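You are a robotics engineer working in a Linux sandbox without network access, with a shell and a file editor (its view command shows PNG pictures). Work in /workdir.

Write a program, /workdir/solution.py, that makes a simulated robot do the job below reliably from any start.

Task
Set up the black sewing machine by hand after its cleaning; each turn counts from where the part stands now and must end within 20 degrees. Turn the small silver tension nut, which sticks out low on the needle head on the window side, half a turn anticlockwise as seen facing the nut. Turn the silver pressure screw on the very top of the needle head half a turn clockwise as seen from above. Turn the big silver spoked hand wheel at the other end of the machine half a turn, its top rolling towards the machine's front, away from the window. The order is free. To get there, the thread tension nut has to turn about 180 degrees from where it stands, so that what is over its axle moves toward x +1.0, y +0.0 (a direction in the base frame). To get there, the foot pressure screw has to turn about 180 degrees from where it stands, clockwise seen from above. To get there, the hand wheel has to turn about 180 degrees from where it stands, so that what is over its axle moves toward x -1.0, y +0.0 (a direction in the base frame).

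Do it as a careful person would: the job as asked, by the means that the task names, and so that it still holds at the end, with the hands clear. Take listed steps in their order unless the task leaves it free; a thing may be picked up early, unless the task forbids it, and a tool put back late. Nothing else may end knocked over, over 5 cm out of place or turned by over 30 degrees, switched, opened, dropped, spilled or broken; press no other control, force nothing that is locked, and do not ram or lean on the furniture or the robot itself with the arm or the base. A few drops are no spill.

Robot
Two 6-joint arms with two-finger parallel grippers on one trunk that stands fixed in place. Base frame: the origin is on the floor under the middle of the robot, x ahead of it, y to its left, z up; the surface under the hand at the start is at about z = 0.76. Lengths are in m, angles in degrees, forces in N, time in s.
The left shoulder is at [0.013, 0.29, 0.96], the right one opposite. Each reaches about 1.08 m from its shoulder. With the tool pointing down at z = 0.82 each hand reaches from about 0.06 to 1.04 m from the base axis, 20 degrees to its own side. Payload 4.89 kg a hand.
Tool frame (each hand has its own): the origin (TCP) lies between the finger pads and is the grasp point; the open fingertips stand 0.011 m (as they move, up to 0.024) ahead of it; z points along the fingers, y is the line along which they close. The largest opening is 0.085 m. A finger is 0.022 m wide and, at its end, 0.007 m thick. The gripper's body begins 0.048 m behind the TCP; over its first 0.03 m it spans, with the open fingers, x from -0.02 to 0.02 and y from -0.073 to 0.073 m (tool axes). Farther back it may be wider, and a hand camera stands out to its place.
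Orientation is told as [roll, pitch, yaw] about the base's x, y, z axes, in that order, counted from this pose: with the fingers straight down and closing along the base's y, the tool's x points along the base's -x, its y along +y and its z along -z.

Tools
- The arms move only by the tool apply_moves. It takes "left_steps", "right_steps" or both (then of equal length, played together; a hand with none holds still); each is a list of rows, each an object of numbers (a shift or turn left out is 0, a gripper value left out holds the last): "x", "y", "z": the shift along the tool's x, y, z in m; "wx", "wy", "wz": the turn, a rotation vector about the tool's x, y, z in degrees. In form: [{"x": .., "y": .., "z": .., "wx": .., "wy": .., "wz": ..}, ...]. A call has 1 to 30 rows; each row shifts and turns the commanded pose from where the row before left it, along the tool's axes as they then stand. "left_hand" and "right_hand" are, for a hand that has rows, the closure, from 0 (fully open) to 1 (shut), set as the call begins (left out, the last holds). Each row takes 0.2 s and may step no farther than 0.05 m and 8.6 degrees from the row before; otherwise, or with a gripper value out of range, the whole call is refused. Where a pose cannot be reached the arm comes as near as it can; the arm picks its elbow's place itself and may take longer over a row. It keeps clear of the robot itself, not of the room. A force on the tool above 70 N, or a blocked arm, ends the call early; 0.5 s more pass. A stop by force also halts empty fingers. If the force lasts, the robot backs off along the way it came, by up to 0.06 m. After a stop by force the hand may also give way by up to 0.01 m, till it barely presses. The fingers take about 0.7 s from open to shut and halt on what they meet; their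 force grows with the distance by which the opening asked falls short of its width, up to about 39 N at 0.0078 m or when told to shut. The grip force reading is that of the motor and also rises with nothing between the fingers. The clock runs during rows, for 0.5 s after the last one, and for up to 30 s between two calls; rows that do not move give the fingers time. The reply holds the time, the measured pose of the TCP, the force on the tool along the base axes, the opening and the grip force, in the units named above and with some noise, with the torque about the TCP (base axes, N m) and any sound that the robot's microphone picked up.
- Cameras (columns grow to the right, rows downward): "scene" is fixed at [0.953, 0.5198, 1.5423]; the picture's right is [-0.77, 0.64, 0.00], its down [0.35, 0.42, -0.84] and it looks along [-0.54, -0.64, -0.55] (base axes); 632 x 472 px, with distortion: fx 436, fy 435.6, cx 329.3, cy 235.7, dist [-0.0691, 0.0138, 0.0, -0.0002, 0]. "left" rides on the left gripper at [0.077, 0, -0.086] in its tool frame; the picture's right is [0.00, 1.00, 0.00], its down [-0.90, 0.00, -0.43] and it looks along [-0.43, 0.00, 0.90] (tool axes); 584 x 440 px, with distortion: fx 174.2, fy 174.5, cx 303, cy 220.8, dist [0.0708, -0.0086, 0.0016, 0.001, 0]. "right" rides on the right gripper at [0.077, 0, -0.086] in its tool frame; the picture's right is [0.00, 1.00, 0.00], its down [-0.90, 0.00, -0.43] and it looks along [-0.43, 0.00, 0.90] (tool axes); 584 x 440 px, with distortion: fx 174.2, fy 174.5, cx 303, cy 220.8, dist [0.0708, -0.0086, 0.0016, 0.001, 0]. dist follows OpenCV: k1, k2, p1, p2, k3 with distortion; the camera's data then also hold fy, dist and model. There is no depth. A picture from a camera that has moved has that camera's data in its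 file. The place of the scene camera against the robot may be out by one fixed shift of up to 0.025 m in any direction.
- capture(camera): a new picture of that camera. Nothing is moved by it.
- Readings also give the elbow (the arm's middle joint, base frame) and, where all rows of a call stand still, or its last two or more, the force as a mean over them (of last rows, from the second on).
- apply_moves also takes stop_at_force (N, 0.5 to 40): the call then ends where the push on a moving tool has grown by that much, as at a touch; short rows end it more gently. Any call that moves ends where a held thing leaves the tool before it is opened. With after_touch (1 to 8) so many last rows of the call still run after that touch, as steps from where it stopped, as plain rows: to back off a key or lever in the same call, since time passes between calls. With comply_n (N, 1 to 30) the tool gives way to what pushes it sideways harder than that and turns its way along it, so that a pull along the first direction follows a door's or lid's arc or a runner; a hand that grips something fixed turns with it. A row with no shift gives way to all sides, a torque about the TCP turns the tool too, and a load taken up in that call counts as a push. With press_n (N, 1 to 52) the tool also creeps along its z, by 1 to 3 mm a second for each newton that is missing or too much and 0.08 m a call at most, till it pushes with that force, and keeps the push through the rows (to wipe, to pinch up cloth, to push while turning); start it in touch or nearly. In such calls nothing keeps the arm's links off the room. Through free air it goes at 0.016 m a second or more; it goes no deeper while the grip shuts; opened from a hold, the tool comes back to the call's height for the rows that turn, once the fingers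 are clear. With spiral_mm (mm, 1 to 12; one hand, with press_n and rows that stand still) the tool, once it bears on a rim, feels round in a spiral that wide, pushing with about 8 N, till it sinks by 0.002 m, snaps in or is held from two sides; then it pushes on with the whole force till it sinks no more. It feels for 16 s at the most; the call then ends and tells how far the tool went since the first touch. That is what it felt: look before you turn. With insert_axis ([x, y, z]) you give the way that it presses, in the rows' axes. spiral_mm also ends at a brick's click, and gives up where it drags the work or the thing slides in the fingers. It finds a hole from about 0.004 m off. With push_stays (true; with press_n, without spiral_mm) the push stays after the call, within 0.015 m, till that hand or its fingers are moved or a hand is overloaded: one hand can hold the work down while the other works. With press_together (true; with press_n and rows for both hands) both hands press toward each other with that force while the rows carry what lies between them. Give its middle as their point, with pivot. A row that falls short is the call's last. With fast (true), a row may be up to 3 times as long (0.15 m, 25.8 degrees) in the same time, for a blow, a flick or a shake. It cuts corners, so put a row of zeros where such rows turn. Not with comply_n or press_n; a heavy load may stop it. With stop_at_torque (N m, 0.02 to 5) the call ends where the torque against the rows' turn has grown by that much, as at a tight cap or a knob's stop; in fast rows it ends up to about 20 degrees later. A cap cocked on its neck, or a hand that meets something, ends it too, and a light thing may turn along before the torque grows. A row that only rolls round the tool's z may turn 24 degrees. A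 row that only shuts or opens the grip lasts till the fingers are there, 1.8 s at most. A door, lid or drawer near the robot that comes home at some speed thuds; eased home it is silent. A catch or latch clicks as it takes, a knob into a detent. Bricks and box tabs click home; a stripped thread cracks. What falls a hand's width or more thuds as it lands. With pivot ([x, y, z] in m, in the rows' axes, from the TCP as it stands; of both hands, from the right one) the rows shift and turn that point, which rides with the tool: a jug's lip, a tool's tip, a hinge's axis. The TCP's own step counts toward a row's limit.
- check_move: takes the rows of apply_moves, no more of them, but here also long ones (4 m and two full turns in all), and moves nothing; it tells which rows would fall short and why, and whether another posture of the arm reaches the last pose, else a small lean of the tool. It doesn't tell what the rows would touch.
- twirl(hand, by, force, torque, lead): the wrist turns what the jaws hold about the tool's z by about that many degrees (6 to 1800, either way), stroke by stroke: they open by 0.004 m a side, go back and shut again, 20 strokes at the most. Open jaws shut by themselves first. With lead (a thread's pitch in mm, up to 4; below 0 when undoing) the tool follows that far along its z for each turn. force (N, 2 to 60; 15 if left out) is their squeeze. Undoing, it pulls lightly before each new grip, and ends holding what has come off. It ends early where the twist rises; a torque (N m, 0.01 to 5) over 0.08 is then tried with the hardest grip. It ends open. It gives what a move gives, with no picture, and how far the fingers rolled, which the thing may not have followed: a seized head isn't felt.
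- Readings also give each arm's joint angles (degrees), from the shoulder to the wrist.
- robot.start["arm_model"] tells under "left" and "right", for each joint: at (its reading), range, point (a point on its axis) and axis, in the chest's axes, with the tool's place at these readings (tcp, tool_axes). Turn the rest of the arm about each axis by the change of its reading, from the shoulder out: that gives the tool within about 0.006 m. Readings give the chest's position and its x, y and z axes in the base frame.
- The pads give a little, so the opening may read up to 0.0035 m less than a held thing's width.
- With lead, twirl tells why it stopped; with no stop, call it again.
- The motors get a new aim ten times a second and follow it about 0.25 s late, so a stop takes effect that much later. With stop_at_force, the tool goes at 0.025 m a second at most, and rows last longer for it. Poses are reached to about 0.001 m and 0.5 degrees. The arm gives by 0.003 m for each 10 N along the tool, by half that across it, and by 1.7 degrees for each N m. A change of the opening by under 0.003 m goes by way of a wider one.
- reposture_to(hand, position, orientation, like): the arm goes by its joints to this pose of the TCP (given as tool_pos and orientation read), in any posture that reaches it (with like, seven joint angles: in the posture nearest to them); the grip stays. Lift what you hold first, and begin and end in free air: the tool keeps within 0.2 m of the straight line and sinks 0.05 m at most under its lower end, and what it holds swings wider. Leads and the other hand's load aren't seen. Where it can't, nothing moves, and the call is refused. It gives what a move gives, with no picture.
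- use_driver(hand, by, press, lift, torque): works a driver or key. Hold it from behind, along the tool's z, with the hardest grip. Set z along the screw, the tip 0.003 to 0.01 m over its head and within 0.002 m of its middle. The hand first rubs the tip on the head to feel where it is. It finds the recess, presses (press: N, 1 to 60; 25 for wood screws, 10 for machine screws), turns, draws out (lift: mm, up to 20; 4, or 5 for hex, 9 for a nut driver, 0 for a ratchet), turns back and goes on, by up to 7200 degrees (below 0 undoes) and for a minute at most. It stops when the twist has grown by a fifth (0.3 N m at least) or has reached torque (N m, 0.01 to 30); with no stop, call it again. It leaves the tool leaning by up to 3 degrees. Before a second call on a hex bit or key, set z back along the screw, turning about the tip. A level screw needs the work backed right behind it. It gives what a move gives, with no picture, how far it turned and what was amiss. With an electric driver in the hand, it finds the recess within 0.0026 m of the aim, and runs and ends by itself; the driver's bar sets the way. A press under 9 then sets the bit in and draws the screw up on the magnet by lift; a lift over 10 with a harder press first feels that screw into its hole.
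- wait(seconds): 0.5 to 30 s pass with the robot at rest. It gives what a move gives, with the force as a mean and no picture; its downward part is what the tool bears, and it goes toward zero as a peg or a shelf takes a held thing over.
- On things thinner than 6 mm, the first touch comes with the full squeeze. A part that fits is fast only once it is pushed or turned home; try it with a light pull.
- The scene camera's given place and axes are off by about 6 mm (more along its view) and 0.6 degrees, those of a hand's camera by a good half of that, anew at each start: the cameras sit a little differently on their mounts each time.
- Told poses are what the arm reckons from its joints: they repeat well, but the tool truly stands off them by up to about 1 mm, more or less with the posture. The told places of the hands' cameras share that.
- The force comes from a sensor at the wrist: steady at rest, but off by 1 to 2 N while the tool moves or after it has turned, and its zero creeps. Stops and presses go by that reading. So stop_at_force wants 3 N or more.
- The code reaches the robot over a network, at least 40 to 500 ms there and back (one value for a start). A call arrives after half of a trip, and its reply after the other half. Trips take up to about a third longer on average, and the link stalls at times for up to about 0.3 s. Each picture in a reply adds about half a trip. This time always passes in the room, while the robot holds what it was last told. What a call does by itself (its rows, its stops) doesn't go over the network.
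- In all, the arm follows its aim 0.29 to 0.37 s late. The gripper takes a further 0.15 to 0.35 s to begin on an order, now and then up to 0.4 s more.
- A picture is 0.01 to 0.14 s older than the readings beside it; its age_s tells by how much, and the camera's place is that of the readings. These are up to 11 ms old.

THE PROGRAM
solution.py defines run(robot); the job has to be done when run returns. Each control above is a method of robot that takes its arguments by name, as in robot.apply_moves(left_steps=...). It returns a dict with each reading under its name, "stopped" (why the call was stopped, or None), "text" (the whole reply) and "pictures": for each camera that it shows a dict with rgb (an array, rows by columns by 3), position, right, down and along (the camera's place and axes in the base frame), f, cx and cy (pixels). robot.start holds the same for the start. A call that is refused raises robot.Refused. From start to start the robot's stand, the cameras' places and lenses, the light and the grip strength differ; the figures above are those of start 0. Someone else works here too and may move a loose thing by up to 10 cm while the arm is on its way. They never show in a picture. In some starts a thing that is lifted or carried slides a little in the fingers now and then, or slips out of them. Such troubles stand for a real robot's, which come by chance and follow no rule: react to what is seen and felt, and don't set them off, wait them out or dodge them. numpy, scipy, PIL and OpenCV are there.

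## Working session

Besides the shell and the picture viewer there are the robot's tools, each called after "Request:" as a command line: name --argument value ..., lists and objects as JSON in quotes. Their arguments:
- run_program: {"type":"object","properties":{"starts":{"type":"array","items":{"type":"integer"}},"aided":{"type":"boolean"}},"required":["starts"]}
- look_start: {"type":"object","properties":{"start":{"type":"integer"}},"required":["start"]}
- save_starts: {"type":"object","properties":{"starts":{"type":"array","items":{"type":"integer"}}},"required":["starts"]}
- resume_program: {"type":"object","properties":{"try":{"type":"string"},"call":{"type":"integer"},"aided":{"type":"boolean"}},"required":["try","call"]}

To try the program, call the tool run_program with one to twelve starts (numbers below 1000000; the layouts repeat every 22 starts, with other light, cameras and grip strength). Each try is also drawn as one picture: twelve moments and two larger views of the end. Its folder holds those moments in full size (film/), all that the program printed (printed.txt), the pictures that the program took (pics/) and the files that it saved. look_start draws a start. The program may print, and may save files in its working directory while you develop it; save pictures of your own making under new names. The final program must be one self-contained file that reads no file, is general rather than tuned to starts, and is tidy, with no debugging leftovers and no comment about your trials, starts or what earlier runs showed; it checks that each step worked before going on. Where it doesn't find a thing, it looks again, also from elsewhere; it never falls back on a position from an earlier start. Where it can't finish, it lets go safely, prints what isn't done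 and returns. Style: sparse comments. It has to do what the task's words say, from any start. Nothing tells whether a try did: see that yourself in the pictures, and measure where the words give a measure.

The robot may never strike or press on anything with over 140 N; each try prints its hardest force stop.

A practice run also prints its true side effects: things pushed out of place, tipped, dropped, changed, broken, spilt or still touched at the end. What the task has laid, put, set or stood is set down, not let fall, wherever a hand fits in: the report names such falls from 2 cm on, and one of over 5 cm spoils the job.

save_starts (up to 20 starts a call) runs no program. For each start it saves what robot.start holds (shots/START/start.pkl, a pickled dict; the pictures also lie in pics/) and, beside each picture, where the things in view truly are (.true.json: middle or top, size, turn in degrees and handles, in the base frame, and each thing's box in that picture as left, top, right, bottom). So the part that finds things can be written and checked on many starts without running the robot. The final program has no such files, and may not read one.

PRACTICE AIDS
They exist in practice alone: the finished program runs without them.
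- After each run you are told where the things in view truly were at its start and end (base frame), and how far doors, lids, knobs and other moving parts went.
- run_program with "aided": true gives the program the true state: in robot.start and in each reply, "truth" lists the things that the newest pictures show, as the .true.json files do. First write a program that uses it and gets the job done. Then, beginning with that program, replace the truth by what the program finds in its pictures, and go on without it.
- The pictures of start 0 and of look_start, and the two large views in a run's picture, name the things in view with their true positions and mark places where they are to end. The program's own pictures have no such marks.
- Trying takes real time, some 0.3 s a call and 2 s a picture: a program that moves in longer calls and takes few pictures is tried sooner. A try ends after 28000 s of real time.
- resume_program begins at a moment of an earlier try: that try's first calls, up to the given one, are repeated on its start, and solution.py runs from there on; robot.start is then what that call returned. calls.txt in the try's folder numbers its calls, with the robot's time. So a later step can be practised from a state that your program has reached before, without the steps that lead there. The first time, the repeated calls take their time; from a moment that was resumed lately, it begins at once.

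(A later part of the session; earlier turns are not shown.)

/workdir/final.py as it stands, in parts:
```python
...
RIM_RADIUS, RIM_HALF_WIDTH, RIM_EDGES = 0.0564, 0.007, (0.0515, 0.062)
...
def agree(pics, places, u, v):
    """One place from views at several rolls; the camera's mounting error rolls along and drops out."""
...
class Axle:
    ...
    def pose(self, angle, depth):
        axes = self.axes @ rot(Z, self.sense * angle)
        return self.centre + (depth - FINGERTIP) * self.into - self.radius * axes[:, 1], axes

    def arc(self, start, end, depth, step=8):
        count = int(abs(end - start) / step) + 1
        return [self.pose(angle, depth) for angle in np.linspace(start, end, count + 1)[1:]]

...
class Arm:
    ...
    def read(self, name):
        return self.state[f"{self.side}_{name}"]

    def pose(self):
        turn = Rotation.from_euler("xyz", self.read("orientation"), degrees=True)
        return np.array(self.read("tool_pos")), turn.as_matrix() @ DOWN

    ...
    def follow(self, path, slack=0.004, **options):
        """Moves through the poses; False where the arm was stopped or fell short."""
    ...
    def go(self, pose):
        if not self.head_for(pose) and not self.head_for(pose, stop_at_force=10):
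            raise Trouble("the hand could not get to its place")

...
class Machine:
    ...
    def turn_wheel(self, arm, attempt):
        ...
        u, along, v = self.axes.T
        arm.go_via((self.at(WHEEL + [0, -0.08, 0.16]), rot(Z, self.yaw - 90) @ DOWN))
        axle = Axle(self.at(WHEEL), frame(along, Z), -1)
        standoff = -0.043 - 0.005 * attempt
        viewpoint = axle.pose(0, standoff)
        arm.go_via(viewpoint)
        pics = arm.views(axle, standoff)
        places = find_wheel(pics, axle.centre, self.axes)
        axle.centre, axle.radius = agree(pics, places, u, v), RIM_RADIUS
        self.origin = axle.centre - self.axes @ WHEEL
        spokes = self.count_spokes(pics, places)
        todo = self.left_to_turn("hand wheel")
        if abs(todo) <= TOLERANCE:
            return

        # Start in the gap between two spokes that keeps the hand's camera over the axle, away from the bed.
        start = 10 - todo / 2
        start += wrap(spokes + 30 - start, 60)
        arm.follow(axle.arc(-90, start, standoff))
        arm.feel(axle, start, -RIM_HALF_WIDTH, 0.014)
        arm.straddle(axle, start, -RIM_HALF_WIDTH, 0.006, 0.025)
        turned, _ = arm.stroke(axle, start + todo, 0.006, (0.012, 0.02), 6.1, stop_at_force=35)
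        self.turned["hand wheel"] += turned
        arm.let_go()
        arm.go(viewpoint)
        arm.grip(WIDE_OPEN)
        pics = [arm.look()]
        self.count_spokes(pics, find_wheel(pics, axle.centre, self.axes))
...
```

```bash
cd /workdir && grep -n "" runs/013_start1/log.txt | grep -v " r " | sed -n '14,75p' | cut -c1-215; echo ...; tail -32 runs/013_start1/log.txt | cut -c1-235
```

```text
50:   agree [ 0.6986 -0.3053  0.9776]
51:   find_spokes 15
58: 118.4 l 9 [0.7123 0.0127 1.1554] e [-0.3  0.   0.8] [0.1 0.  0. ] J [22, 42, 0, 30, 72, 90, 22] F [-1.3, -0.6, -0.2] T [0.09, -0.15, -0.02] w 0.0852 {} 
59:   find_base (0.5830299854278564, array([ 0.7035, -0.1324,  0.8196]), np.float64(0.5))
60: 120.0 l 4 [0.7112 0.0049 1.0751] e [-0.1  0.2  0.5] [-0.2  0.  -0.1] J [22, 39, 0, 47, 86, 90, 48] F [-0.3, -1.2, -0.6] T [0.2, -0.07, -0.01] w 0.0852 {} 
61: 123.1 l 12 [0.7115 0.0047 1.0744] e [ 0.2  0.  -0.2] [-0.2  0.  -0. ] J [22, 39, 0, 47, 86, 90, -42] F [-2.1, 0.6, -0.6] T [-0.12, -0.2, 0.02] w 0.0852 {} 
62: 128.4 l 23 [0.7117 0.0047 1.0744] e [ 0.4  0.  -0.2] [0.1 0.  0.1] J [23, 40, 0, 46, 86, 90, 138] F [0.2, -2.2, -1.3] T [0.39, -0.11, -0.07] w 0.0852 {} 
63:   agree [0.7145 0.0107 1.0246]
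64: 131.6 l 12 [0.715  0.011  1.0615] e [ 0.5  0.3 -0.1] [ 0.  -0.1 -0. ] J [22, 39, 0, 49, 88, 90, 48] F [-0.5, -0.8, -0.8] T [0.14, -0.1, -0.02] w 0.0852 {} 
65: 133.3 l 1 [0.7148 0.0109 1.0618] e [0.3 0.2 0.2] [ 0.1 -0.2  0.1] J [22, 39, 0, 49, 88, 90, 48] F [-0.6, -0.7, -0.6] T [0.14, -0.11, -0.03] w 0.0 {'t_hand': 1.0} 
66: 135.7 l 11 [0.7147 0.0109 1.0493] e [0.2 0.2 8.7] [ 0.1 -0.2  0. ] J [22, 39, 0, 51, 90, 90, 48] F [0.2, -0.4, 1.4] T [0.05, 0.08, 0.01] w 0.0 {'_force': 4} FAIL stopped in row 9 (left hand): the force on the to
67: 136.6 l 1 [0.7146 0.0107 1.0611] e [ 0.1 -0.  -0.5] [ 0.1 -0.2  0. ] J [22, 39, 0, 49, 88, 90, 48] F [0.2, 0.3, -0.9] T [-0.06, 0.03, 0.03] w 0.0 {} 
68:   feel [0.7145 0.0107 1.0253] [0.     0.     0.6693]
69:   agree [0.7145 0.0107 1.0253]
70: 137.5 l 1 [0.7147 0.0107 1.0553] e [ 0.2 -0.   0. ] [ 0.1 -0.2  0. ] J [22, 39, 0, 50, 89, 90, 48] F [-0.1, 0.0, 0.2] T [-0.02, -0.03, 0.02] w 0.0 {} 
71: 138.9 l 1 [0.7147 0.0107 1.0553] e [ 0.2 -0.   0. ] [ 0.1 -0.2  0. ] J [22, 39, 0, 50, 89, 90, 48] F [-0.4, -0.2, 0.2] T [0.02, -0.06, 0.02] w 0.0228 {'t_hand': 0.74} 
72: 140.8 l 6 [0.7145 0.0107 1.0445] e [-0.  -0.   0.2] [ 0.1 -0.2  0. ] J [22, 39, 0, 51, 91, 90, 48] F [0.3, -0.6, -0.5] T [0.06, 0.03, -0.01] w 0.0228 {'_force': 6} 
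73: 141.7 l 1 [0.7145 0.0107 1.0447] e [-0.  -0.   0.4] [ 0.1 -0.2 -0. ] J [22, 39, 0, 51, 91, 90, 54] F [0.2, 0.0, 0.3] T [0.03, 0.03, 0.0] w 0.0228 {'torque': 0.2} 
74: 143.0 l 1 [0.7143 0.011  1.0447] e [-0.2  0.3  0.4] [ 0.2 -0.1  0.1] J [22, 39, 0, 51, 90, 90, 54] F [-0.8, 2.0, 0.1] T [-0.12, 0.01, 0.0] w 0.0176 {'t_hand': 1.0} 
75: 144.4 l 4 [0.7144 0.0109 1.0447] e [-0.1  0.2  0.4] [0.2 0.1 0.2] J [22, 39, 0, 51, 90, 90, 42] F [-3.5, 3.6, 0.1] T [-0.14, -0.07, 0.0] w 0.0176 {'torque': 0.2} 
76: 146.1 l 1 [0.7152 0.0103 1.0445] e [ 0.7 -0.4  0.2] [-0.1 -0.3  0.2] J [22, 39, 0, 52, 91, 90, 42] F [-0.4, 0.2, -0.6] T [-0.05, -0.03, 0.0] w 0.022 {'t_hand': 0.74} 
77: 147.2 l 2 [0.7148 0.0105 1.0444] e [ 0.3 -0.2  0.1] [ 0.1 -0.1  0.2] J [22, 39, 0, 51, 90, 90, 54] F [0.3, 0.3, -0.1] T [-0.02, 0.01, 0.0] w 0.022 {'torque': 0.2} 
78: 148.4 l 1 [0.715  0.0115 1.0449] e [0.5 0.8 0.6] [ 0.1 -0.   0.2] J [22, 39, 0, 51, 90, 90, 54] F [-1.6, 0.8, 0.8] T [0.25, 0.1, -0.01] w 0.0172 {'t_hand': 1.0} 
79: 149.8 l 4 [0.7151 0.0113 1.0449] e [0.6 0.6 0.6] [ 0.2 -0.2  0.1] J [22, 39, 0, 51, 90, 90, 42] F [0.2, 0.0, 0.4] T [0.03, 0.1, -0.01] w 0.0172 {'torque': 0.2} 
80: 151.1 l 1 [0.715  0.0112 1.045 ] e [0.5 0.5 0.7] [ 0.2 -0.2  0.1] J [22, 39, 0, 51, 90, 90, 42] F [0.6, 0.2, 0.2] T [-0.03, 0.13, 0.0] w 0.022 {'t_hand': 0.74} 
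81: 152.2 l 2 [0.715  0.0112 1.045 ] e [0.5 0.5 0.7] [ 0.2 -0.1  0.2] J [22, 39, 0, 51, 90, 90, 54] F [-0.4, 1.1, 0.4] T [-0.14, -0.1, 0.0] w 0.022 {'torque': 0.2} 
82: 153.6 l 1 [0.7149 0.0114 1.045 ] e [0.4 0.7 0.7] [ 0.2 -0.1  0.2] J [22, 39, 0, 51, 90, 90, 54] F [-1.5, 1.4, 1.1] T [0.03, -0.06, 0.0] w 0.0176 {'t_hand': 1.0} 
83: 155.1 l 4 [0.715  0.0112 1.045 ] e [0.5 0.5 0.7] [ 0.3 -0.1  0.2] J [22, 39, 0, 51, 90, 90, 42] F [1.5, -0.2, -0.2] T [-0.02, 0.11, 0.03] w 0.0176 {'torque': 0.2} 
84: 156.5 l 1 [0.715  0.0112 1.045 ] e [0.5 0.5 0.7] [ 0.3 -0.1  0.2] J [22, 39, 0, 51, 90, 90, 42] F [0.4, 0.2, 0.1] T [-0.03, 0.06, 0.03] w 0.022 {'t_hand': 0.74} 
85: 157.6 l 2 [0.715  0.0112 1.0451] e [0.5 0.5 0.8] [ 0.3 -0.1  0.2] J [22, 39, 0, 51, 90, 90, 54] F [-0.1, 0.3, -0.3] T [-0.05, -0.03, -0.04] w 0.022 {'torque': 0.2} 
86: 158.8 l 1 [0.7148 0.0114 1.0451] e [0.3 0.7 0.8] [ 0.3 -0.1  0.2] J [22, 39, 0, 51, 90, 90, 54] F [0.0, 0.6, 0.4] T [0.14, 0.15, -0.03] w 0.0172 {'t_hand': 1.0} 
87: 160.3 l 4 [0.7149 0.0111 1.0451] e [0.4 0.4 0.8] [ 0.2 -0.   0.3] J [22, 39, 0, 51, 90, 90, 42] F [0.5, -0.3, 0.3] T [-0.06, -0.02, 0.02] w 0.0172 {'torque': 0.2} 
88: 161.5 l 1 [0.7149 0.0111 1.0451] e [0.4 0.4 0.8] [ 0.2 -0.   0.3] J [22, 39, 0, 51, 90, 90, 42] F [-0.5, 0.6, 0.4] T [-0.13, -0.06, 0.02] w 0.022 {'t_hand': 0.74} 
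89: 162.6 l 2 [0.715  0.0112 1.0439] e [ 0.5  0.5 -0.4] [ 0.2  0.  -0.1] J [22, 39, 0, 51, 90, 90, 54] F [0.0, -0.4, -0.3] T [0.07, 0.0, 0.0] w 0.022 {'torque': 0.2} 
90: 164.0 l 1 [0.7148 0.0112 1.045 ] e [0.3 0.5 0.7] [ 0.3  0.1 -0.1] J [22, 39, 0, 51, 90, 90, 53] F [-0.6, 1.1, 0.3] T [0.09, 0.11, 0.01] w 0.0176 {'t_hand': 1.0} 
91: 165.4 l 4 [0.7149 0.011  1.045 ] e [0.4 0.3 0.7] [0.2 0.1 0.1] J [22, 39, 0, 51, 90, 90, 42] F [0.6, -0.5, 3.7] T [0.18, 0.05, 0.0] w 0.0176 {'torque': 0.2} 
92: 166.7 l 1 [0.7147 0.0109 1.0445] e [0.2 0.2 0.2] [-0.2 -0.2 -0. ] J [22, 39, 0, 52, 91, 90, 41] F [-0.6, 0.1, 0.6] T [-0.02, -0.09, -0.01] w 0.022 {'t_hand': 0.74} 
93: 167.8 l 2 [0.7147 0.0109 1.0446] e [0.2 0.2 0.3] [-0.1 -0.2  0.2] J [22, 39, 0, 52, 91, 90, 54] F [0.7, -0.4, 0.6] T [0.07, 0.08, -0.01] w 0.022 {'torque': 0.2} 
94: 169.2 l 1 [0.7145 0.0112 1.0447] e [-0.   0.5  0.4] [-0.1 -0.2  0.2] J [22, 39, 0, 52, 91, 90, 54] F [-0.4, 2.1, 0.1] T [-0.1, 0.07, -0.02] w 0.0176 {'t_hand': 1.0} 
95: 170.7 l 4 [0.7146 0.0111 1.0447] e [0.1 0.4 0.4] [-0.1  0.1  0.2] J [22, 39, 0, 51, 90, 90, 42] F [-0.9, 0.5, 0.1] T [-0.01, -0.07, 0.01] w 0.0176 {'torque': 0.2} 
96: 171.9 l 1 [0.7146 0.011  1.0447] e [0.1 0.3 0.4] [-0.1  0.1  0.2] J [22, 39, 0, 51, 90, 90, 42] F [-0.6, 0.0, -0.1] T [0.0, -0.06, 0.0] w 0.0232 {'t_hand': 0.74} 
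97: 173.0 l 2 [0.7146 0.011  1.0447] e [0.1 0.3 0.4] [-0.1  0.   0. ] J [22, 39, 0, 51, 90, 90, 53] F [0.3, -0.1, 0.6] T [0.02, 0.04, 0.01] w 0.0232 {'torque': 0.2} 
98: 174.2 l 1 [0.7145 0.0111 1.0447] e [-0.   0.4  0.4] [-0.1  0.1 -0.1] J [22, 39, 0, 51, 90, 90, 53] F [0.3, 0.1, 0.2] T [0.03, -0.01, 0.01] w 0.0176 {'t_hand': 1.0} 
99: 175.7 l 4 [0.7146 0.011  1.0447] e [0.1 0.3 0.4] [ 0.   0.2 -0. ] J [22, 39, 0, 51, 90, 90, 42] F [-0.4, 1.3, 0.5] T [-0.29, -0.07, 0.01] w 0.0176 {'torque': 0.2} 
100: 176.7 l 1 [0.7146 0.011  1.0447] e [0.1 0.3 0.4] [ 0.   0.2 -0. ] J [22, 39, 0, 51, 90, 90, 41] F [-0.3, 0.8, 0.4] T [-0.13, -0.04, 0.0] w 0.0232 {'t_hand': 0.74} 
101: 177.8 l 2 [0.7146 0.011  1.0447] e [0.1 0.3 0.4] [-0.   0.2  0.3] J [22, 39, 0, 51, 90, 90, 54] F [0.0, -0.7, -0.2] T [0.13, 0.01, 0.0] w 0.0232 {'torque': 0.2} 
102: 179.2 l 1 [0.7145 0.011  1.0448] e [-0.   0.3  0.5] [0.1 0.3 0.3] J [22, 39, 0, 51, 90, 90, 54] F [-0.9, -0.4, -0.2] T [0.29, 0.06, 0.0] w 0.0176 {'t_hand': 1.0} 
103: 180.6 l 4 [0.7145 0.0109 1.0448] e [-0.   0.2  0.5] [0.1 0.3 0.3] J [22, 39, 0, 51, 90, 90, 42] F [-3.1, 3.9, 1.0] T [-0.13, 0.17, 0.03] w 0.0176 {'torque': 0.2} 
104: 181.9 l 1 [0.7145 0.011  1.0448] e [-0.   0.3  0.5] [-0.2  0.   0.3] J [22, 39, 0, 52, 91, 90, 42] F [-0.2, 0.7, 0.4] T [-0.13, -0.05, 0.0] w 0.022 {'t_hand': 0.74} 
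105: 182.9 l 2 [0.7145 0.0109 1.0448] e [-0.   0.2  0.5] [-0.2 -0.   0. ] J [22, 39, 0, 52, 91, 90, 53] F [0.6, 0.2, 0.5] T [-0.01, 0.1, -0.01] w 0.022 {'torque': 0.2} 
106: 184.2 l 1 [0.7143 0.0111 1.0448] e [-0.2  0.4  0.5] [-0.1 -0.1 -0. ] J [22, 39, 0, 52, 91, 90, 53] F [0.5, 0.7, 0.1] T [0.02, 0.08, -0.02] w 0.0172 {'t_hand': 1.0} 
107: 185.6 l 4 [0.7145 0.011  1.0448] e [-0.   0.3  0.5] [-0.1  0.2  0.2] J [22, 39, 0, 51, 90, 90, 42] F [-3.7, 3.1, 0.0] T [-0.11, -0.1, 0.0] w 0.0172 {'torque': 0.2} 
108: 186.9 l 1 [0.7153 0.0102 1.0449] e [ 0.8 -0.5  0.6] [-0.1  0.2  0.2] J [22, 39, 0, 51, 90, 90, 42] F [-0.7, 0.9, 0.1] T [-0.15, -0.1, 0.0] w 0.022 {'t_hand': 0.74} 
109: 187.9 l 2 [0.7152 0.0102 1.0449] e [ 0.7 -0.5  0.6] [-0.1  0.2 -0.1] J [22, 39, 0, 51, 90, 90, 53] F [0.2, -0.4, -0.1] T [0.07, 0.01, 0.01] w 0.022 {'torque': 0.2} 
110: 189.2 l 1 [0.7147 0.0113 1.0451] e [0.2 0.6 0.8] [-0.   0.2 -0.1] J [22, 39, 0, 51, 90, 90, 53] F [-2.0, 1.5, 0.6] T [0.31, 0.18, 0.01] w 0.0176 {'t_hand': 1.0} 
111: 190.6 l 4 [0.7148 0.0112 1.0451] e [0.3 0.5 0.8] [-0.   0.3 -0. ] J [22, 39, 0, 51, 90, 90, 42] F [-1.8, 4.3, 0.2] T [-0.37, 0.09, -0.01] w 0.0176 {'torque': 0.2} 
112: 192.7 l 1 [0.7147 0.0112 1.0451] e [0.2 0.5 0.8] [ 0.   0.2 -0. ] J [22, 39, 0, 51, 90, 90, 42] F [0.3, 1.4, 0.4] T [-0.23, 0.03, -0.01] w 0.022 {'t_hand': 0.74} 
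113: 193.8 l 2 [0.7147 0.0112 1.0451] e [0.2 0.5 0.8] [-0.   0.2  0.3] J [22, 39, 0, 51, 90, 90, 54] F [0.0, -0.5, 0.4] T [0.08, -0.01, -0.02] w 0.022 {'torque': 0.2} 
114: 195.0 l 1 [0.7147 0.0113 1.0451] e [0.2 0.6 0.8] [0.  0.4 0.2] J [22, 39, 0, 51, 90, 90, 54] F [-0.1, -0.8, -0.4] T [0.21, -0.05, -0.02] w 0.0172 {'t_hand': 1.0} 
115: 196.4 l 4 [0.7147 0.0112 1.0451] e [0.2 0.5 0.8] [0.1 0.3 0.2] J [22, 39, 0, 51, 90, 90, 42] F [0.1, 1.1, 0.3] T [0.01, 0.07, 0.06] w 0.0172 {'torque': 0.2} 
116: 197.9 l 1 [0.7153 0.0105 1.0449] e [ 0.8 -0.2  0.6] [-0.1 -0.   0.3] J [22, 39, 0, 51, 90, 90, 42] F [-0.1, 1.0, 0.7] T [-0.13, 0.01, 0.04] w 0.0228 {'t_hand': 0.74} 
117: 199.0 l 2 [0.7144 0.0111 1.0446] e [-0.1  0.4  0.3] [-0.1 -0.1  0.2] J [22, 39, 0, 52, 91, 90, 54] F [1.0, -0.5, 0.0] T [0.09, 0.11, 0.0] w 0.0228 {'torque': 0.2} 
...
 216.4 l 1 [0.7144 0.0113 1.0447] e [-0.1  0.6  0.4] [-0.2 -0.   0.1] J [22, 39, 0, 52, 91, 90, 54] F [-0.4, 0.3, 0.1] T [0.03, -0.07, -0.01] w 0.0172 {'t_hand': 1.0} 
 217.8 l 4 [0.7145 0.0111 1.0447] e [-0.   0.4  0.4] [-0.2  0.2  0.1] J [22, 39, 0, 51, 90, 90, 42] F [-2.8, 2.9, -0.1] T [0.07, 0.11, 0.04] w 0.0172 {'torque': 0.2} 
 219.1 l 1 [0.7145 0.011  1.0447] e [-0.   0.3  0.4] [0.1 0.  0.1] J [22, 39, 0, 51, 90, 90, 42] F [-0.6, 0.0, 0.2] T [-0.01, -0.06, 0.01] w 0.0232 {'t_hand': 0.74} 
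 220.1 l 2 [0.7144 0.0108 1.0846] e [-0.1  0.1  0.3] [ 0.1 -0.1  0.1] J [22, 39, 0, 45, 84, 90, 42] F [0.9, 0.2, -1.0] T [-0.02, 0.14, 0.02] w 0.0232 {} 
 221.6 l 3 [0.7127 0.0126 1.1548] e [ 0.1 -0.1  0.2] [ 0.2 -0.1 -0.1] J [22, 42, 0, 30, 72, 90, 22] F [-0.4, 0.4, -0.3] T [-0.09, 0.01, 0.0] w 0.0232 {} 
 223.2 l 1 [0.7126 0.0126 1.1545] e [-0.  -0.1 -0.1] [ 0.2 -0.1  0. ] J [22, 42, 0, 30, 72, 90, 22] F [0.2, 1.0, -0.3] T [-0.19, 0.08, 0.0] w 0.0852 {'t_hand': 0.0} 
 224.3 l 2 [0.7144 0.011  1.1053] e [-0.1  0.3  0. ] [ 0.2 -0.1  0. ] J [22, 40, 0, 41, 81, 90, 23] F [-0.8, 0.8, -0.3] T [-0.14, -0.06, 0.02] w 0.0852 {} 
 227.3 l 12 [0.7405 0.1639 1.0822] e [ 0.3 -0.1 -0.1] [ 0.  -0.3  0.4] J [10, 31, 0, 58, 90, 90, 101] F [0.6, -0.6, 0.0] T [0.12, 0.02, -0.02] w 0.0852 {} 
 229.4 l 1 [0.7405 0.1638 1.0823] e [ 0.3 -0.2  0. ] [ 0.  -0.3  0.3] J [10, 31, 0, 58, 90, 90, 101] F [1.1, -1.2, -0.6] T [0.2, 0.06, -0.02] w 0.0404 {'t_hand': 0.53} 
 232.4 l 11 [0.7409 0.1374 0.9176] e [ 0.5 -0.4  0.4] [-0.  -0.2  0.2] J [-8, 47, 0, 79, 58, 8, 22] F [4.0, 2.1, 1.8] T [0.28, 0.04, -0.7] w 0.0404 {} 
 233.4 l 2 [0.7408 0.0868 0.9145] e [-0.  -1.1 -0.1] [ 0.1 -0.2 -0.2] J [-4, 46, 0, 84, 84, 4, 43] F [4.5, 2.0, 1.8] T [0.25, 0.02, -0.74] w 0.0404 {} 
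 236.5 l 12 [0.7412 0.0877 0.9148] e [ 0.4 -0.2  0.2] [-0.   0.1  0.2] J [-4, 46, 0, 85, 85, 4, 134] F [5.7, -1.6, 0.4] T [0.15, -0.02, -0.94] w 0.0404 {} 
 241.9 l 23 [0.7411 0.0874 0.9148] e [ 0.3 -0.5  0.2] [0.1 0.  0.1] J [-4, 46, 0, 86, 87, 4, -44] F [-0.6, 4.3, 1.7] T [0.11, 0.08, 0.09] w 0.0404 {} 
   find_nut [0.7418 0.044  0.9129]
 242.8 l 1 [0.742  0.0818 0.9158] e [ 0.5 -0.6  0.8] [0.1 0.1 0.1] J [-3, 46, 0, 86, 93, 4, -39] F [-1.0, 4.7, 2.1] T [0.14, 0.08, 0.13] w 0.0404 {} 
 244.3 l 1 [0.7418 0.0817 0.9159] e [ 0.3 -0.7  0.9] [-0.2 -0.3  0.2] J [-3, 46, 0, 86, 91, 4, -42] F [-1.4, 3.7, 1.9] T [0.11, 0.09, 0.17] w 0.0 {'t_hand': 1.0} 
 246.5 l 10 [0.7418 0.0712 0.9138] e [ 0.2  7.8 -0.2] [-0.2 -0.3  0.2] J [-2, 47, 0, 88, 106, 3, -30] F [1.0, 1.4, 0.2] T [0.04, 0.01, -0.06] w 0.0 {'_force': 4} FAIL stopped in row 8 (left hand): the force on the tool changed by as mu
 247.3 l 1 [0.7422 0.0819 0.915 ] e [ 0.7 -0.5  0. ] [-0.3 -0.3  0.3] J [-3, 46, 0, 86, 90, 4, -42] F [1.1, -1.3, 0.5] T [0.09, -0.01, -0.14] w 0.0 {} 
   feel [0.7418 0.0447 0.913 ] [-0.0065  0.7415  0.0389]
 248.2 l 1 [0.7423 0.0775 0.915 ] e [0.8 0.3 0.3] [-0.2 -0.2  0.1] J [-3, 46, 0, 86, 94, 4, -39] F [1.0, 0.1, 0.0] T [0.03, 0.01, -0.13] w 0.0 {} 
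 249.8 l 1 [0.7423 0.0774 0.9152] e [0.8 0.2 0.5] [ 0.1  0.1 -0. ] J [-3, 46, 0, 87, 96, 4, -36] F [0.5, 0.4, -1.0] T [-0.09, 0.0, -0.07] w 0.02 {'t_hand': 0.76} 
 252.1 l 7 [0.7421 0.0635 0.9139] e [ 0.5 -0.2 -0.1] [ 0.1  0.1 -0. ] J [-2, 48, 0, 89, 118, 3, -19] F [-0.3, -0.5, 0.7] T [0.09, 0.02, 0.05] w 0.02 {'_force': 6} 
 253.3 l 1 [0.7418 0.0637 0.9133] e [ 0.2  0.  -0.7] [ 0.1  0.1 -0. ] J [-2, 48, 0, 89, 118, 3, -19] F [-1.2, 0.4, 1.2] T [0.12, -0.02, -0.01] w 0.0112 {'t_hand': 1.0} 
 260.2 l 30 [0.7408 0.0631 0.9136] e [-0.8 -0.6 -0.4] [ 0.1  0.2 -0.1] J [-2, 48, 0, 89, 116, 3, 159] F [-1.4, 5.5, -2.2] T [-0.09, -0.09, -1.3] w 0.0112 {'torque': 0.4} 
 262.7 l 1 [0.7408 0.0631 0.9135] e [-0.8 -0.6 -0.5] [ 0.1  0.5 -0.1] J [-2, 48, 0, 89, 116, 3, 159] F [6.8, -5.4, -1.7] T [0.0, -0.07, -1.1] w 0.0196 {'t_hand': 0.76} 
 263.7 l 1 [0.7421 0.1034 0.9168] e [ 0.8 -0.2  0.7] [ 0.  -0.2  0.1] J [-5, 46, 0, 82, 72, 5, 124] F [6.2, -5.3, -1.7] T [-0.03, -0.1, -1.02] w 0.0196 {} 
 266.7 l 12 [0.7411 0.1382 0.9166] e [ 0.7  0.4 -0.6] [-0.1 -0.4  0.3] J [-8, 47, 0, 79, 58, 8, 21] F [4.6, -2.4, -0.3] T [0.06, -0.08, -0.75] w 0.0196 {} 
 269.9 l 11 [0.7405 0.1651 1.0827] e [0.3 1.1 0.4] [-0.2 -0.  -0.1] J [10, 31, 0, 58, 90, 90, 100] F [2.6, -4.9, -1.8] T [0.82, 0.21, 0.0] w 0.0196 {} 
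 272.9 l 12 [0.7136 0.0116 1.1054] e [-0.9  0.9  0.1] [ 0.1 -0.2  0.1] J [22, 40, 0, 41, 81, 90, 23] F [0.1, -3.6, -2.3] T [0.57, 0.01, 0.02] w 0.0196 {} 
 274.8 l 1 [0.7146 0.0119 1.1052] e [ 0.1  1.2 -0.1] [0.1 0.  0. ] J [22, 40, 0, 41, 81, 90, 22] F [0.9, -3.3, -2.1] T [0.53, 0.1, 0.03] w 0.0852 {'t_hand': 0.0} 
 275.6 l 1 [0.7146 0.0119 1.1052] e [ 0.1  1.2 -0.1] [0.1 0.  0. ] J [22, 40, 0, 41, 81, 90, 22] F [0.8, -3.3, -1.8] T [0.53, 0.09, 0.02] w 0.0852 {'t_hand': 0.0} 
 278.4 l 10 [0.4334 0.192  1.2645] e [-0.6  0.3 -0.6] [-0.  -0.1 -0. ] J [14, -8, 0, 79, 72, 90, 14] F [0.4, -4.2, -2.4] T [0.69, 0.01, 0.01] w 0.0852 {} 
```

View /workdir/runs/013_start1/film.png

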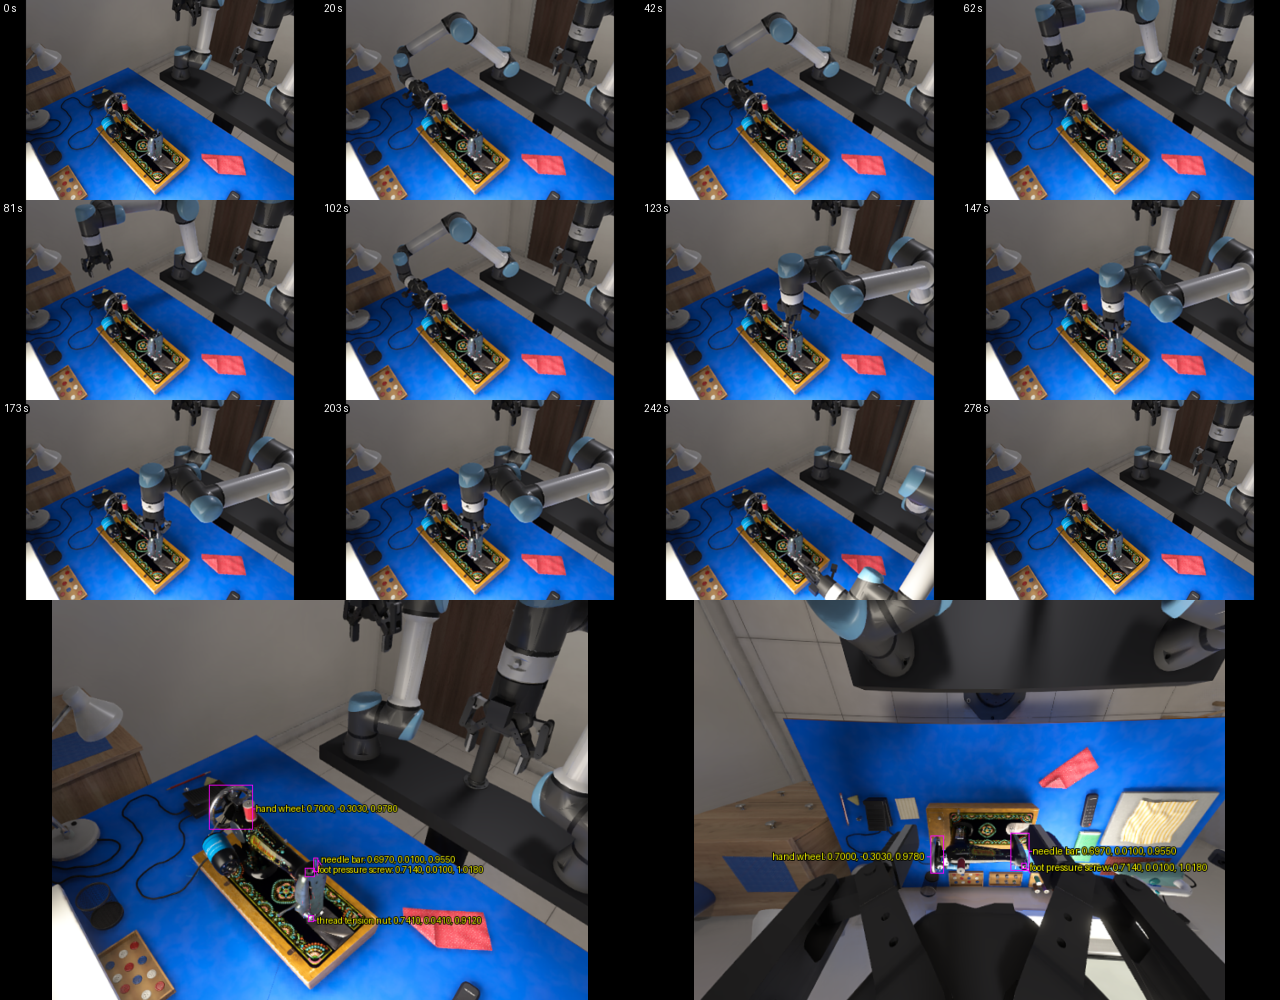

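```bash
cd /workdir && python - <<'E'
s=open('final.py').read()
s=s.replace("        axle.centre, axle.radius = agree(pics, places, u, v), RIM_RADIUS\n","        axle.centre = agree(pics, places, u, v)\n")
s=s.replace("""        arm.follow(axle.arc(-90, start, standoff))
""","""        arm.go(axle.pose(start / 2, standoff))
        axle.radius = RIM_RADIUS
""")
open('final.py','w').write(s)
E
cat final.py devtail.py > solution.py
```

```text
(no output)
```

Request:
run_program --starts '[4,12,23]'

```text
start 4: the program ran to its end; ended at 253 s after 136 calls; force stops 0; side effects: none; picture: runs/014_start4/film.png
truly, at the start (base frame, m): thread tension nut middle [0.741, 0.041, 0.912], turned to 0.0 degrees (shut 0.0, open 240.0); foot pressure screw middle [0.714, 0.011, 1.018], turned to 0.0 degrees (shut 0.0, open 240.0); hand wheel middle [0.7, -0.303, 0.978], turned to 0.0 degrees (shut 0.0, open 360.0); bobbin winder middle [0.682, -0.267, 1.026], slid to -0.0 (shut 0.0, open 0.006); winder spindle shaft middle [0.7, -0.28, 1.036], turned to 0.0 degrees (shut 0.0, open 360.0); red thread spool middle [0.701, -0.21, 1.033], turned -90.0 degrees; clutch knob middle [0.7, -0.318, 0.978], turned to 0.0 degrees (shut 0.0, open 70.0); stitch length lever middle [0.649, -0.221, 0.908], slid to 0.027 (shut 0.0, open 0.041)
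truly, at the end (base frame, m): thread tension nut middle [0.741, 0.041, 0.912], turned to 175.6 degrees (shut 0.0, open 240.0); foot pressure screw middle [0.714, 0.011, 1.018], turned to 179.7 degrees (shut 0.0, open 240.0); hand wheel middle [0.7, -0.303, 0.978], turned to 180.5 degrees (shut 0.0, open 360.0); bobbin winder middle [0.682, -0.267, 1.026], slid to -0.0 (shut 0.0, open 0.006); winder spindle shaft middle [0.7, -0.28, 1.036], turned to -0.0 degrees (shut 0.0, open 360.0); red thread spool middle [0.701, -0.21, 1.033], turned -90.0 degrees; clutch knob middle [0.7, -0.318, 0.978], turned to 0.0 degrees (shut 0.0, open 70.0); stitch length lever middle [0.649, -0.221, 0.908], slid to 0.0267 (shut 0.0, open 0.041)
truly, parts that move: thread tension nut turns from 0 (shut) to 240 (open) degrees: 0 at the start, 0 to 175.7 on the way, 175.6 at the end; foot pressure screw turns from 0 (shut) to 240 (open) degrees: 0 at the start, 0 to 179.7 on the way, 179.7 at the end; hand wheel turns from 0 (shut) to 360 (open) degrees: 0 at the start, 0 to 180.5 on the way, 180.5 at the end; bobbin winder slides from 0 (shut) to 6 (open) mm: -0 at the start, -0 to -0 on the way, -0 at the end; winder spindle shaft turns from 0 (shut) to 360 (open) degrees: 0 at the start, 0 to 0 on the way, -0 at the end; clutch knob turns from 0 (shut) to 70 (open) degrees: 0 at the start, 0 to 0 on the way, 0 at the end; stitch length lever slides from 0 (shut) to 41 (open) mm: 27 at the start, 26.7 to 27 on the way, 26.7 at the end; sewing machine turns from 0 (shut) to 48 (open) degrees: -0 at the start, -0 to -0 on the way, -0 at the end
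hand wheel: turned 180 degrees
pressure screw: turned 180 degrees
tension nut: turned 180 degrees

start 12: the program ran to its end; ended at 257 s after 136 calls; force stops 0; side effects: none; picture: runs/014_start12/film.png
truly, at the start (base frame, m): thread tension nut middle [0.691, 0.091, 0.912], turned to 0.0 degrees (shut 0.0, open 240.0); foot pressure screw middle [0.664, 0.061, 1.018], turned to 0.0 degrees (shut 0.0, open 240.0); hand wheel middle [0.65, -0.253, 0.978], turned to 0.0 degrees (shut 0.0, open 360.0); bobbin winder middle [0.632, -0.217, 1.026], slid to -0.0 (shut 0.0, open 0.006); winder spindle shaft middle [0.65, -0.23, 1.036], turned to 0.0 degrees (shut 0.0, open 360.0); red thread spool middle [0.651, -0.16, 1.033], turned -90.0 degrees; clutch knob middle [0.65, -0.268, 0.978], turned to 0.0 degrees (shut 0.0, open 70.0); stitch length lever middle [0.599, -0.171, 0.908], slid to 0.027 (shut 0.0, open 0.041); sewing machine middle [0.663, -0.097, 0.913], turned to -0.0 degrees (shut 0.0, open 48.0)
truly, at the end (base frame, m): thread tension nut middle [0.691, 0.091, 0.912], turned to 176.5 degrees (shut 0.0, open 240.0); foot pressure screw middle [0.664, 0.061, 1.018], turned to 179.0 degrees (shut 0.0, open 240.0); hand wheel middle [0.65, -0.253, 0.978], turned to 178.6 degrees (shut 0.0, open 360.0); bobbin winder middle [0.632, -0.217, 1.026], slid to -0.0 (shut 0.0, open 0.006); winder spindle shaft middle [0.65, -0.23, 1.036], turned to 0.0 degrees (shut 0.0, open 360.0); red thread spool middle [0.651, -0.16, 1.033], turned -90.0 degrees; stitch length lever middle [0.599, -0.171, 0.908], slid to 0.0267 (shut 0.0, open 0.041); sewing machine middle [0.663, -0.097, 0.913], turned to -0.0 degrees (shut 0.0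, open 48.0)
truly, parts that move: thread tension nut turns from 0 (shut) to 240 (open) degrees: 0 at the start, 0 to 176.5 on the way, 176.5 at the end; foot pressure screw turns from 0 (shut) to 240 (open) degrees: 0 at the start, 0 to 179 on the way, 179 at the end; hand wheel turns from 0 (shut) to 360 (open) degrees: 0 at the start, -0.4 to 178.6 on the way, 178.6 at the end; bobbin winder slides from 0 (shut) to 6 (open) mm: -0 at the start, -0 to -0 on the way, -0 at the end; winder spindle shaft turns from 0 (shut) to 360 (open) degrees: 0 at the start, 0 to 0 on the way, 0 at the end; clutch knob turns from 0 (shut) to 70 (open) degrees: 0 at the start, 0 to 0 on the way, 0 at the end; stitch length lever slides from 0 (shut) to 41 (open) mm: 27 at the start, 26.7 to 27 on the way, 26.7 at the end; sewing machine turns from 0 (shut) to 48 (open) degrees: -0 at the start, -0 to -0 on the way, -0 at the end
hand wheel: turned 178 degrees
pressure screw: turned 178 degrees
tension nut: turned 180 degrees

start 23: the program ran to its end; ended at 281 s after 136 calls; force stops 0; side effects: none; picture: runs/014_start23/film.png
truly, at the start (base frame, m): thread tension nut middle [0.741, 0.041, 0.912], turned to 0.0 degrees (shut 0.0, open 240.0); foot pressure screw middle [0.714, 0.011, 1.018], turned to 0.0 degrees (shut 0.0, open 240.0); hand wheel middle [0.7, -0.303, 0.978], turned to 0.0 degrees (shut 0.0, open 360.0)
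truly, at the end (base frame, m): thread tension nut middle [0.741, 0.041, 0.912], turned to 176.6 degrees (shut 0.0, open 240.0); foot pressure screw middle [0.714, 0.01, 1.018], turned to 181.5 degrees (shut 0.0, open 240.0); hand wheel middle [0.7, -0.303, 0.978], turned to 180.1 degrees (shut 0.0, open 360.0)
truly, parts that move: thread tension nut turns from 0 (shut) to 240 (open) degrees: 0 at the start, 0 to 176.6 on the way, 176.6 at the end; foot pressure screw turns from 0 (shut) to 240 (open) degrees: 0 at the start, 0 to 181.5 on the way, 181.5 at the end; hand wheel turns from 0 (shut) to 360 (open) degrees: 0 at the start, -0.1 to 180.1 on the way, 180.1 at the end; winder spindle shaft turns from 0 (shut) to 360 (open) degrees: 0 at the start, 0 to 0 on the way, -0 at the end; bobbin winder slides from 0 (shut) to 6 (open) mm: -0 at the start, -0 to -0 on the way, -0 at the end; clutch knob turns from 0 (shut) to 70 (open) degrees: 0 at the start, 0 to 0 on the way, 0 at the end; stitch length lever slides from 0 (shut) to 41 (open) mm: 27 at the start, 26.7 to 27 on the way, 26.7 at the end; sewing machine turns from 0 (shut) to 48 (open) degrees: -0 at the start, -0 to -0 on the way, -0 at the end
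hand wheel: turned 180 degrees
pressure screw: turned 178 degrees
tension nut: turned 180 degrees
```

```bash
cd /workdir && head -32 runs/014_start12/log.txt | cut -c1-235; for s in 4 23; do grep " r " runs/014_start$s/log.txt | sed -n '9,16p' | cut -c1-200; done; grep -h FAIL runs/01[34]*/log.txt | grep -v "'_force': 4" 
```

```text
   find_base (0.39763280749320984, array([ 0.6611, -0.0816,  0.82  ]), 0)
   find_base (0.3006061911582947, array([ 0.6454, -0.0733,  0.82  ]), 0)
   find_base (0.34939494729042053, array([ 0.6428, -0.079 ,  0.82  ]), -3)
   4.0 r 8 [ 0.706  -0.2626  1.1974] e [-0.1 -0.  -0.6] [0.  0.1 0. ] J [2, 24, 0, 53, 77, 90, 2] F [0.8, -0.7, -0.3] T [0.09, 0.12, 0.02] w 0.0853 {} 
   find_base (0.5564544796943665, array([ 0.6575, -0.0738,  0.82  ]), np.float64(0.0))
   7.7 r 12 [ 0.6526 -0.3345  1.1376] e [ 0.1  0.3 -0.4] [0.2 0.  0.2] J [-5, 12, 0, 77, 89, 90, 85] F [-1.7, -1.7, 1.0] T [0.15, -0.23, 0.04] w 0.0853 {} 
  11.3 r 12 [ 0.6522 -0.3218  0.9777] e [-0.3 -0.  -0.3] [ 0.   0.  -0.2] J [-26, 39, 0, 84, 33, 26, 0] F [-2.3, -1.4, 7.8] T [-1.15, -0.05, -0.21] w 0.0853 {} 
  12.4 r 1 [ 0.6522 -0.3219  0.9779] e [-0.3 -0.1 -0.1] [ 0.   0.  -0.1] J [-26, 39, 0, 84, 33, 26, 0] F [-2.6, -1.2, 7.6] T [-1.14, -0.05, -0.28] w 0.0853 {} 
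  16.0 r 12 [ 0.6522 -0.322   0.9779] e [-0.3 -0.2 -0.1] [-0.  -0.  -0.2] J [-26, 39, 0, 84, 33, 26, -90] F [0.7, -4.2, 2.7] T [-0.42, -0.06, 0.15] w 0.0853 {} 
  21.9 r 23 [ 0.6523 -0.3221  0.9781] e [-0.2 -0.3  0.1] [0.1 0.2 0.2] J [-26, 39, 0, 84, 33, 26, 90] F [-4.0, 1.7, 8.7] T [-1.28, 0.05, -0.5] w 0.0853 {} 
   agree [ 0.6492 -0.2508  0.9779]
   find_spokes 15
  25.1 r 7 [ 0.6494 -0.3179  0.9782] e [ 0.2 -0.1  0.3] [-0.2  0.2 -0. ] J [-26, 38, 0, 85, 34, 26, 38] F [-2.4, -0.6, 8.1] T [-1.2, 0.0, -0.24] w 0.0853 {} 
  27.1 r 5 [ 0.6345 -0.3005  1.0328] e [-0.1  0.3  0.4] [-0.1  0.  -0. ] J [-25, 32, 0, 86, 29, 25, 75] F [-4.5, 0.6, 7.3] T [-1.07, 0.0, -0.56] w 0.0853 {} 
  29.1 r 1 [ 0.6344 -0.3007  1.0325] e [-0.2  0.1  0.1] [-0.1  0.  -0. ] J [-25, 32, 0, 86, 29, 25, 75] F [-4.7, 0.6, 7.7] T [-1.15, 0.02, -0.6] w 0.0 {'t_hand': 1.0} 
  31.8 r 17 [ 0.6342 -0.288   1.0327] e [ -0.4 -20.2   0.3] [-0.1 -0.  -0. ] J [-24, 32, 0, 87, 29, 24, 75] F [-0.2, -0.5, 0.3] T [-0.05, 0.0, -0.06] w 0.0 {'_force': 4} FAIL stopped in row 10 (right hand): the force on the tool change
  32.9 r 1 [ 0.6343 -0.3007  1.0328] e [-0.3  0.1  0.4] [-0.1  0.1 -0. ] J [-25, 32, 0, 86, 29, 25, 75] F [0.0, 0.8, 1.2] T [-0.18, 0.02, 0.01] w 0.0 {} 
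   feel [ 0.6492 -0.257   0.9779] [ 0.     -6.2181  0.    ]
  34.0 r 1 [ 0.6343 -0.2942  1.0326] e [-0.3 -0.2  0.2] [-0.1  0.  -0. ] J [-25, 32, 0, 86, 29, 25, 75] F [0.1, -0.1, 0.1] T [-0.03, 0.01, 0.01] w 0.0 {} 
  35.7 r 1 [ 0.6343 -0.2942  1.0326] e [-0.3 -0.2  0.2] [-0.1  0.  -0. ] J [-25, 32, 0, 86, 29, 25, 75] F [0.4, 0.1, 0.1] T [-0.02, 0.01, 0.05] w 0.0247 {'t_hand': 0.71} 
  38.5 r 10 [ 0.6344 -0.2749  1.0322] e [-0.2  0.1 -0.2] [-0.1  0.  -0. ] J [-23, 32, 0, 87, 29, 23, 75] F [-0.4, 0.5, -0.2] T [0.05, -0.01, -0.03] w 0.0247 {'_force': 6} 
  40.2 r 1 [ 0.6348 -0.2749  1.0323] e [ 0.2  0.1 -0.1] [-0.1 -0.1 -0. ] J [-23, 32, 0, 87, 29, 23, 75] F [1.3, 0.4, 1.4] T [-0.09, -0.13, -0.03] w 0.0164 {'t_hand': 1.0} 
  48.3 r 30 [ 0.6641 -0.2749  0.9239] e [0.3 0.1 0.4] [ 0.1  0.3 -0.2] J [-22, 43, 0, 86, 39, 22, -105] F [10.5, -5.1, -4.6] T [0.95, 0.21, 0.86] w 0.0164 {'_force': 35} 
  50.6 r 1 [ 0.6644 -0.2749  0.9239] e [0.6 0.1 0.4] [ 0.1  0.3 -0.3] J [-22, 43, 0, 86, 38, 22, -105] F [6.3, -4.5, -6.0] T [0.86, -0.1, 0.83] w 0.0247 {'t_hand': 0.71} 
  51.9 r 1 [ 0.6636 -0.3152  0.9232] e [-0.2 -0.2 -0.3] [ 0.1  0.3 -0.3] J [-25, 44, 0, 84, 38, 25, -105] F [6.5, -4.2, -7.1] T [1.01, -0.11, 0.85] w 0.0247 {} 
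  55.6 r 14 [ 0.6527 -0.3224  0.9779] e [ 0.2 -0.6 -0.1] [-0.2  0.   0.1] J [-26, 39, 0, 84, 34, 26, 1] F [2.7, -2.5, -1.7] T [0.25, -0.02, 0.38] w 0.0247 {} 
  57.7 r 1 [ 0.6526 -0.322   0.9779] e [ 0.1 -0.2 -0.1] [-0.2  0.   0.1] J [-26, 39, 0, 84, 33, 26, 0] F [2.0, -2.5, -1.4] T [0.17, -0.03, 0.26] w 0.0853 {'t_hand': 0.0} 
   find_spokes 13
  59.4 r 1 [ 0.6526 -0.322   0.9779] e [ 0.1 -0.2 -0.1] [-0.2  0.   0.1] J [-26, 39, 0, 84, 33, 26, 0] F [2.5, -2.2, -1.4] T [0.18, -0.03, 0.33] w 0.0853 {} 
  62.7 r 12 [ 0.6526 -0.3346  1.1381] e [0.1 0.2 0.1] [ 0.2 -0.1 -0.2] J [-5, 12, 0, 77, 89, 90, 85] F [2.9, -1.6, -8.1] T [0.23, 0.44, -0.09] w 0.0853 {} 
  65.9 r 12 [ 0.7063 -0.2622  1.1978] e [ 0.2  0.4 -0.2] [-0.2 -0.1  0.1] J [2, 24, 0, 53, 77, 90, 2] F [6.0, -1.5, -8.0] T [0.3, 0.85, -0.1] w 0.0853 {} 
  67.0 r 1 [ 0.7064 -0.2623  1.1977] e [ 0.3  0.3 -0.3] [-0.2 -0.1  0.1] J [2, 24, 0, 53, 77, 90, 2] F [5.8, -1.3, -7.9] T [0.25, 0.79, -0.09] w 0.0853 {'t_hand': 0.0} 
  28.4 r 1 [ 0.6856 -0.3516  1.0328] e [-0.4  0.5 -0.1] [ 0.1 -0.1 -0.2] J [-28, 40, 0, 73, 23, 27, 75] F [6.9, -0.8, -4.0] T [0.68, 0.02, 0.88] w 0.0 {'t_hand': 1.0} 
  31.2 r 17 [ 0.6863 -0.3385  1.0326] e [  0.3 -19.4  -0.3] [ 0.1 -0.1 -0.2] J [-26, 40, 0, 74, 23, 26, 75] F [0.2, -1.0, 0.5] T [-0.05, -0.03, 0.05] w 0.0 {'_force': 4} FAIL stopped in row 10 (right 
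  32.2 r 1 [ 0.6857 -0.3516  1.0326] e [-0.3  0.5 -0.3] [ 0.1 -0.1 -0.2] J [-28, 40, 0, 73, 23, 27, 75] F [0.1, 0.1, 0.3] T [-0.03, 0.02, 0.05] w 0.0 {} 
  33.3 r 1 [ 0.6861 -0.3441  1.0324] e [ 0.1  0.4 -0.5] [ 0.1 -0.1 -0.2] J [-27, 40, 0, 73, 23, 27, 75] F [0.1, -0.2, 0.3] T [-0.05, -0.02, 0.04] w 0.0 {} 
  34.8 r 1 [ 0.6861 -0.3441  1.0324] e [ 0.1  0.4 -0.5] [ 0.1 -0.1 -0.2] J [-27, 40, 0, 73, 23, 27, 75] F [0.4, -0.5, 0.3] T [-0.05, -0.01, 0.1] w 0.0249 {'t_hand': 0.71} 
  37.6 r 10 [ 0.6862 -0.3251  1.0324] e [ 0.2  0.4 -0.5] [ 0.1 -0.1 -0.2] J [-25, 39, 0, 74, 23, 25, 75] F [-0.4, 0.3, 0.3] T [-0.03, 0.0, -0.08] w 0.0249 {'_force': 6} 
  39.2 r 1 [ 0.6857 -0.3248  1.0333] e [-0.3  0.7  0.4] [ 0.2 -0.  -0.1] J [-25, 39, 0, 74, 23, 25, 75] F [-1.4, -0.6, 3.7] T [0.08, 0.01, 0.03] w 0.0165 {'t_hand': 1.0} 
  47.3 r 30 [ 0.7146 -0.3251  0.9246] e [-0.5  0.4  0.7] [ 0.1 -0.1  0.1] J [-24, 50, 0, 72, 32, 24, -105] F [-4.9, -4.2, 11.8] T [-1.04, 0.01, -0.29] w 0.0165 {'_force': 35} 
  32.1 r 1 [ 0.6862 -0.3538  1.0323] e [ 0.  -0.4 -0.1] [ 0.1  0.  -0.1] J [-28, 41, 0, 72, 22, 28, 75] F [2.3, 1.5, -0.4] T [0.05, -0.12, 0.52] w 0.0 {'t_hand': 1.0} 
  35.2 r 17 [ 0.6862 -0.3385  1.032 ] e [  0.3 -18.1  -0.4] [ 0.1  0.1 -0.1] J [-26, 40, 0, 73, 23, 27, 75] F [0.2, -0.5, 0.0] T [0.0, -0.02, 0.02] w 0.0 {'_force': 4} FAIL stopped in row 11 (right ha
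  36.5 r 1 [ 0.6862 -0.3533  1.0323] e [ 0.   0.1 -0.1] [-0.   0.  -0.1] J [-28, 40, 0, 72, 23, 28, 75] F [0.3, 0.4, -0.1] T [0.02, -0.01, 0.03] w 0.0 {} 
  37.7 r 1 [ 0.6868 -0.3444  1.0321] e [ 0.7  0.1 -0.3] [ 0.1  0.  -0.1] J [-27, 40, 0, 72, 23, 27, 75] F [0.2, -0.4, 0.3] T [-0.04, 0.0, 0.04] w 0.0 {} 
  39.5 r 1 [ 0.6864 -0.3439  1.032 ] e [ 0.3  0.6 -0.4] [ 0.1  0.  -0.1] J [-27, 40, 0, 73, 23, 27, 75] F [0.2, -0.1, 0.1] T [-0.02, 0.0, 0.03] w 0.0248 {'t_hand': 0.71} 
  42.5 r 10 [ 0.686  -0.3248  1.0319] e [ 0.1  0.7 -0.5] [ 0.1  0.  -0.1] J [-25, 40, 0, 74, 23, 26, 75] F [-0.2, 0.1, 0.1] T [-0.02, 0.0, -0.02] w 0.0248 {'_force': 6} 
  44.1 r 1 [ 0.6857 -0.325   1.0323] e [-0.2  0.5 -0.1] [ 0.1  0.1 -0.1] J [-25, 40, 0, 74, 23, 26, 75] F [-1.1, 0.2, 4.2] T [0.03, -0.08, -0.12] w 0.0164 {'t_hand': 1.0} 
  52.3 r 30 [ 0.7144 -0.325   0.9234] e [-0.7  0.2 -0. ] [-0.   0.1  0.3] J [-24, 50, 0, 71, 32, 25, -105] F [-5.8, -4.4, -3.2] T [0.55, 0.05, -0.57] w 0.0164 {'_force': 35} 
 115.9 r 10 [ 0.3462 -0.1802  1.3461] e [2.9 0.  2.3] [0.1 0.2 0.2] J [19, -11, 0, 68, 57, 90, 19] F [0.7, 0.1, -0.6] T [-0.01, 0.11, -0.01] w 0.0852 {} FAIL None
```

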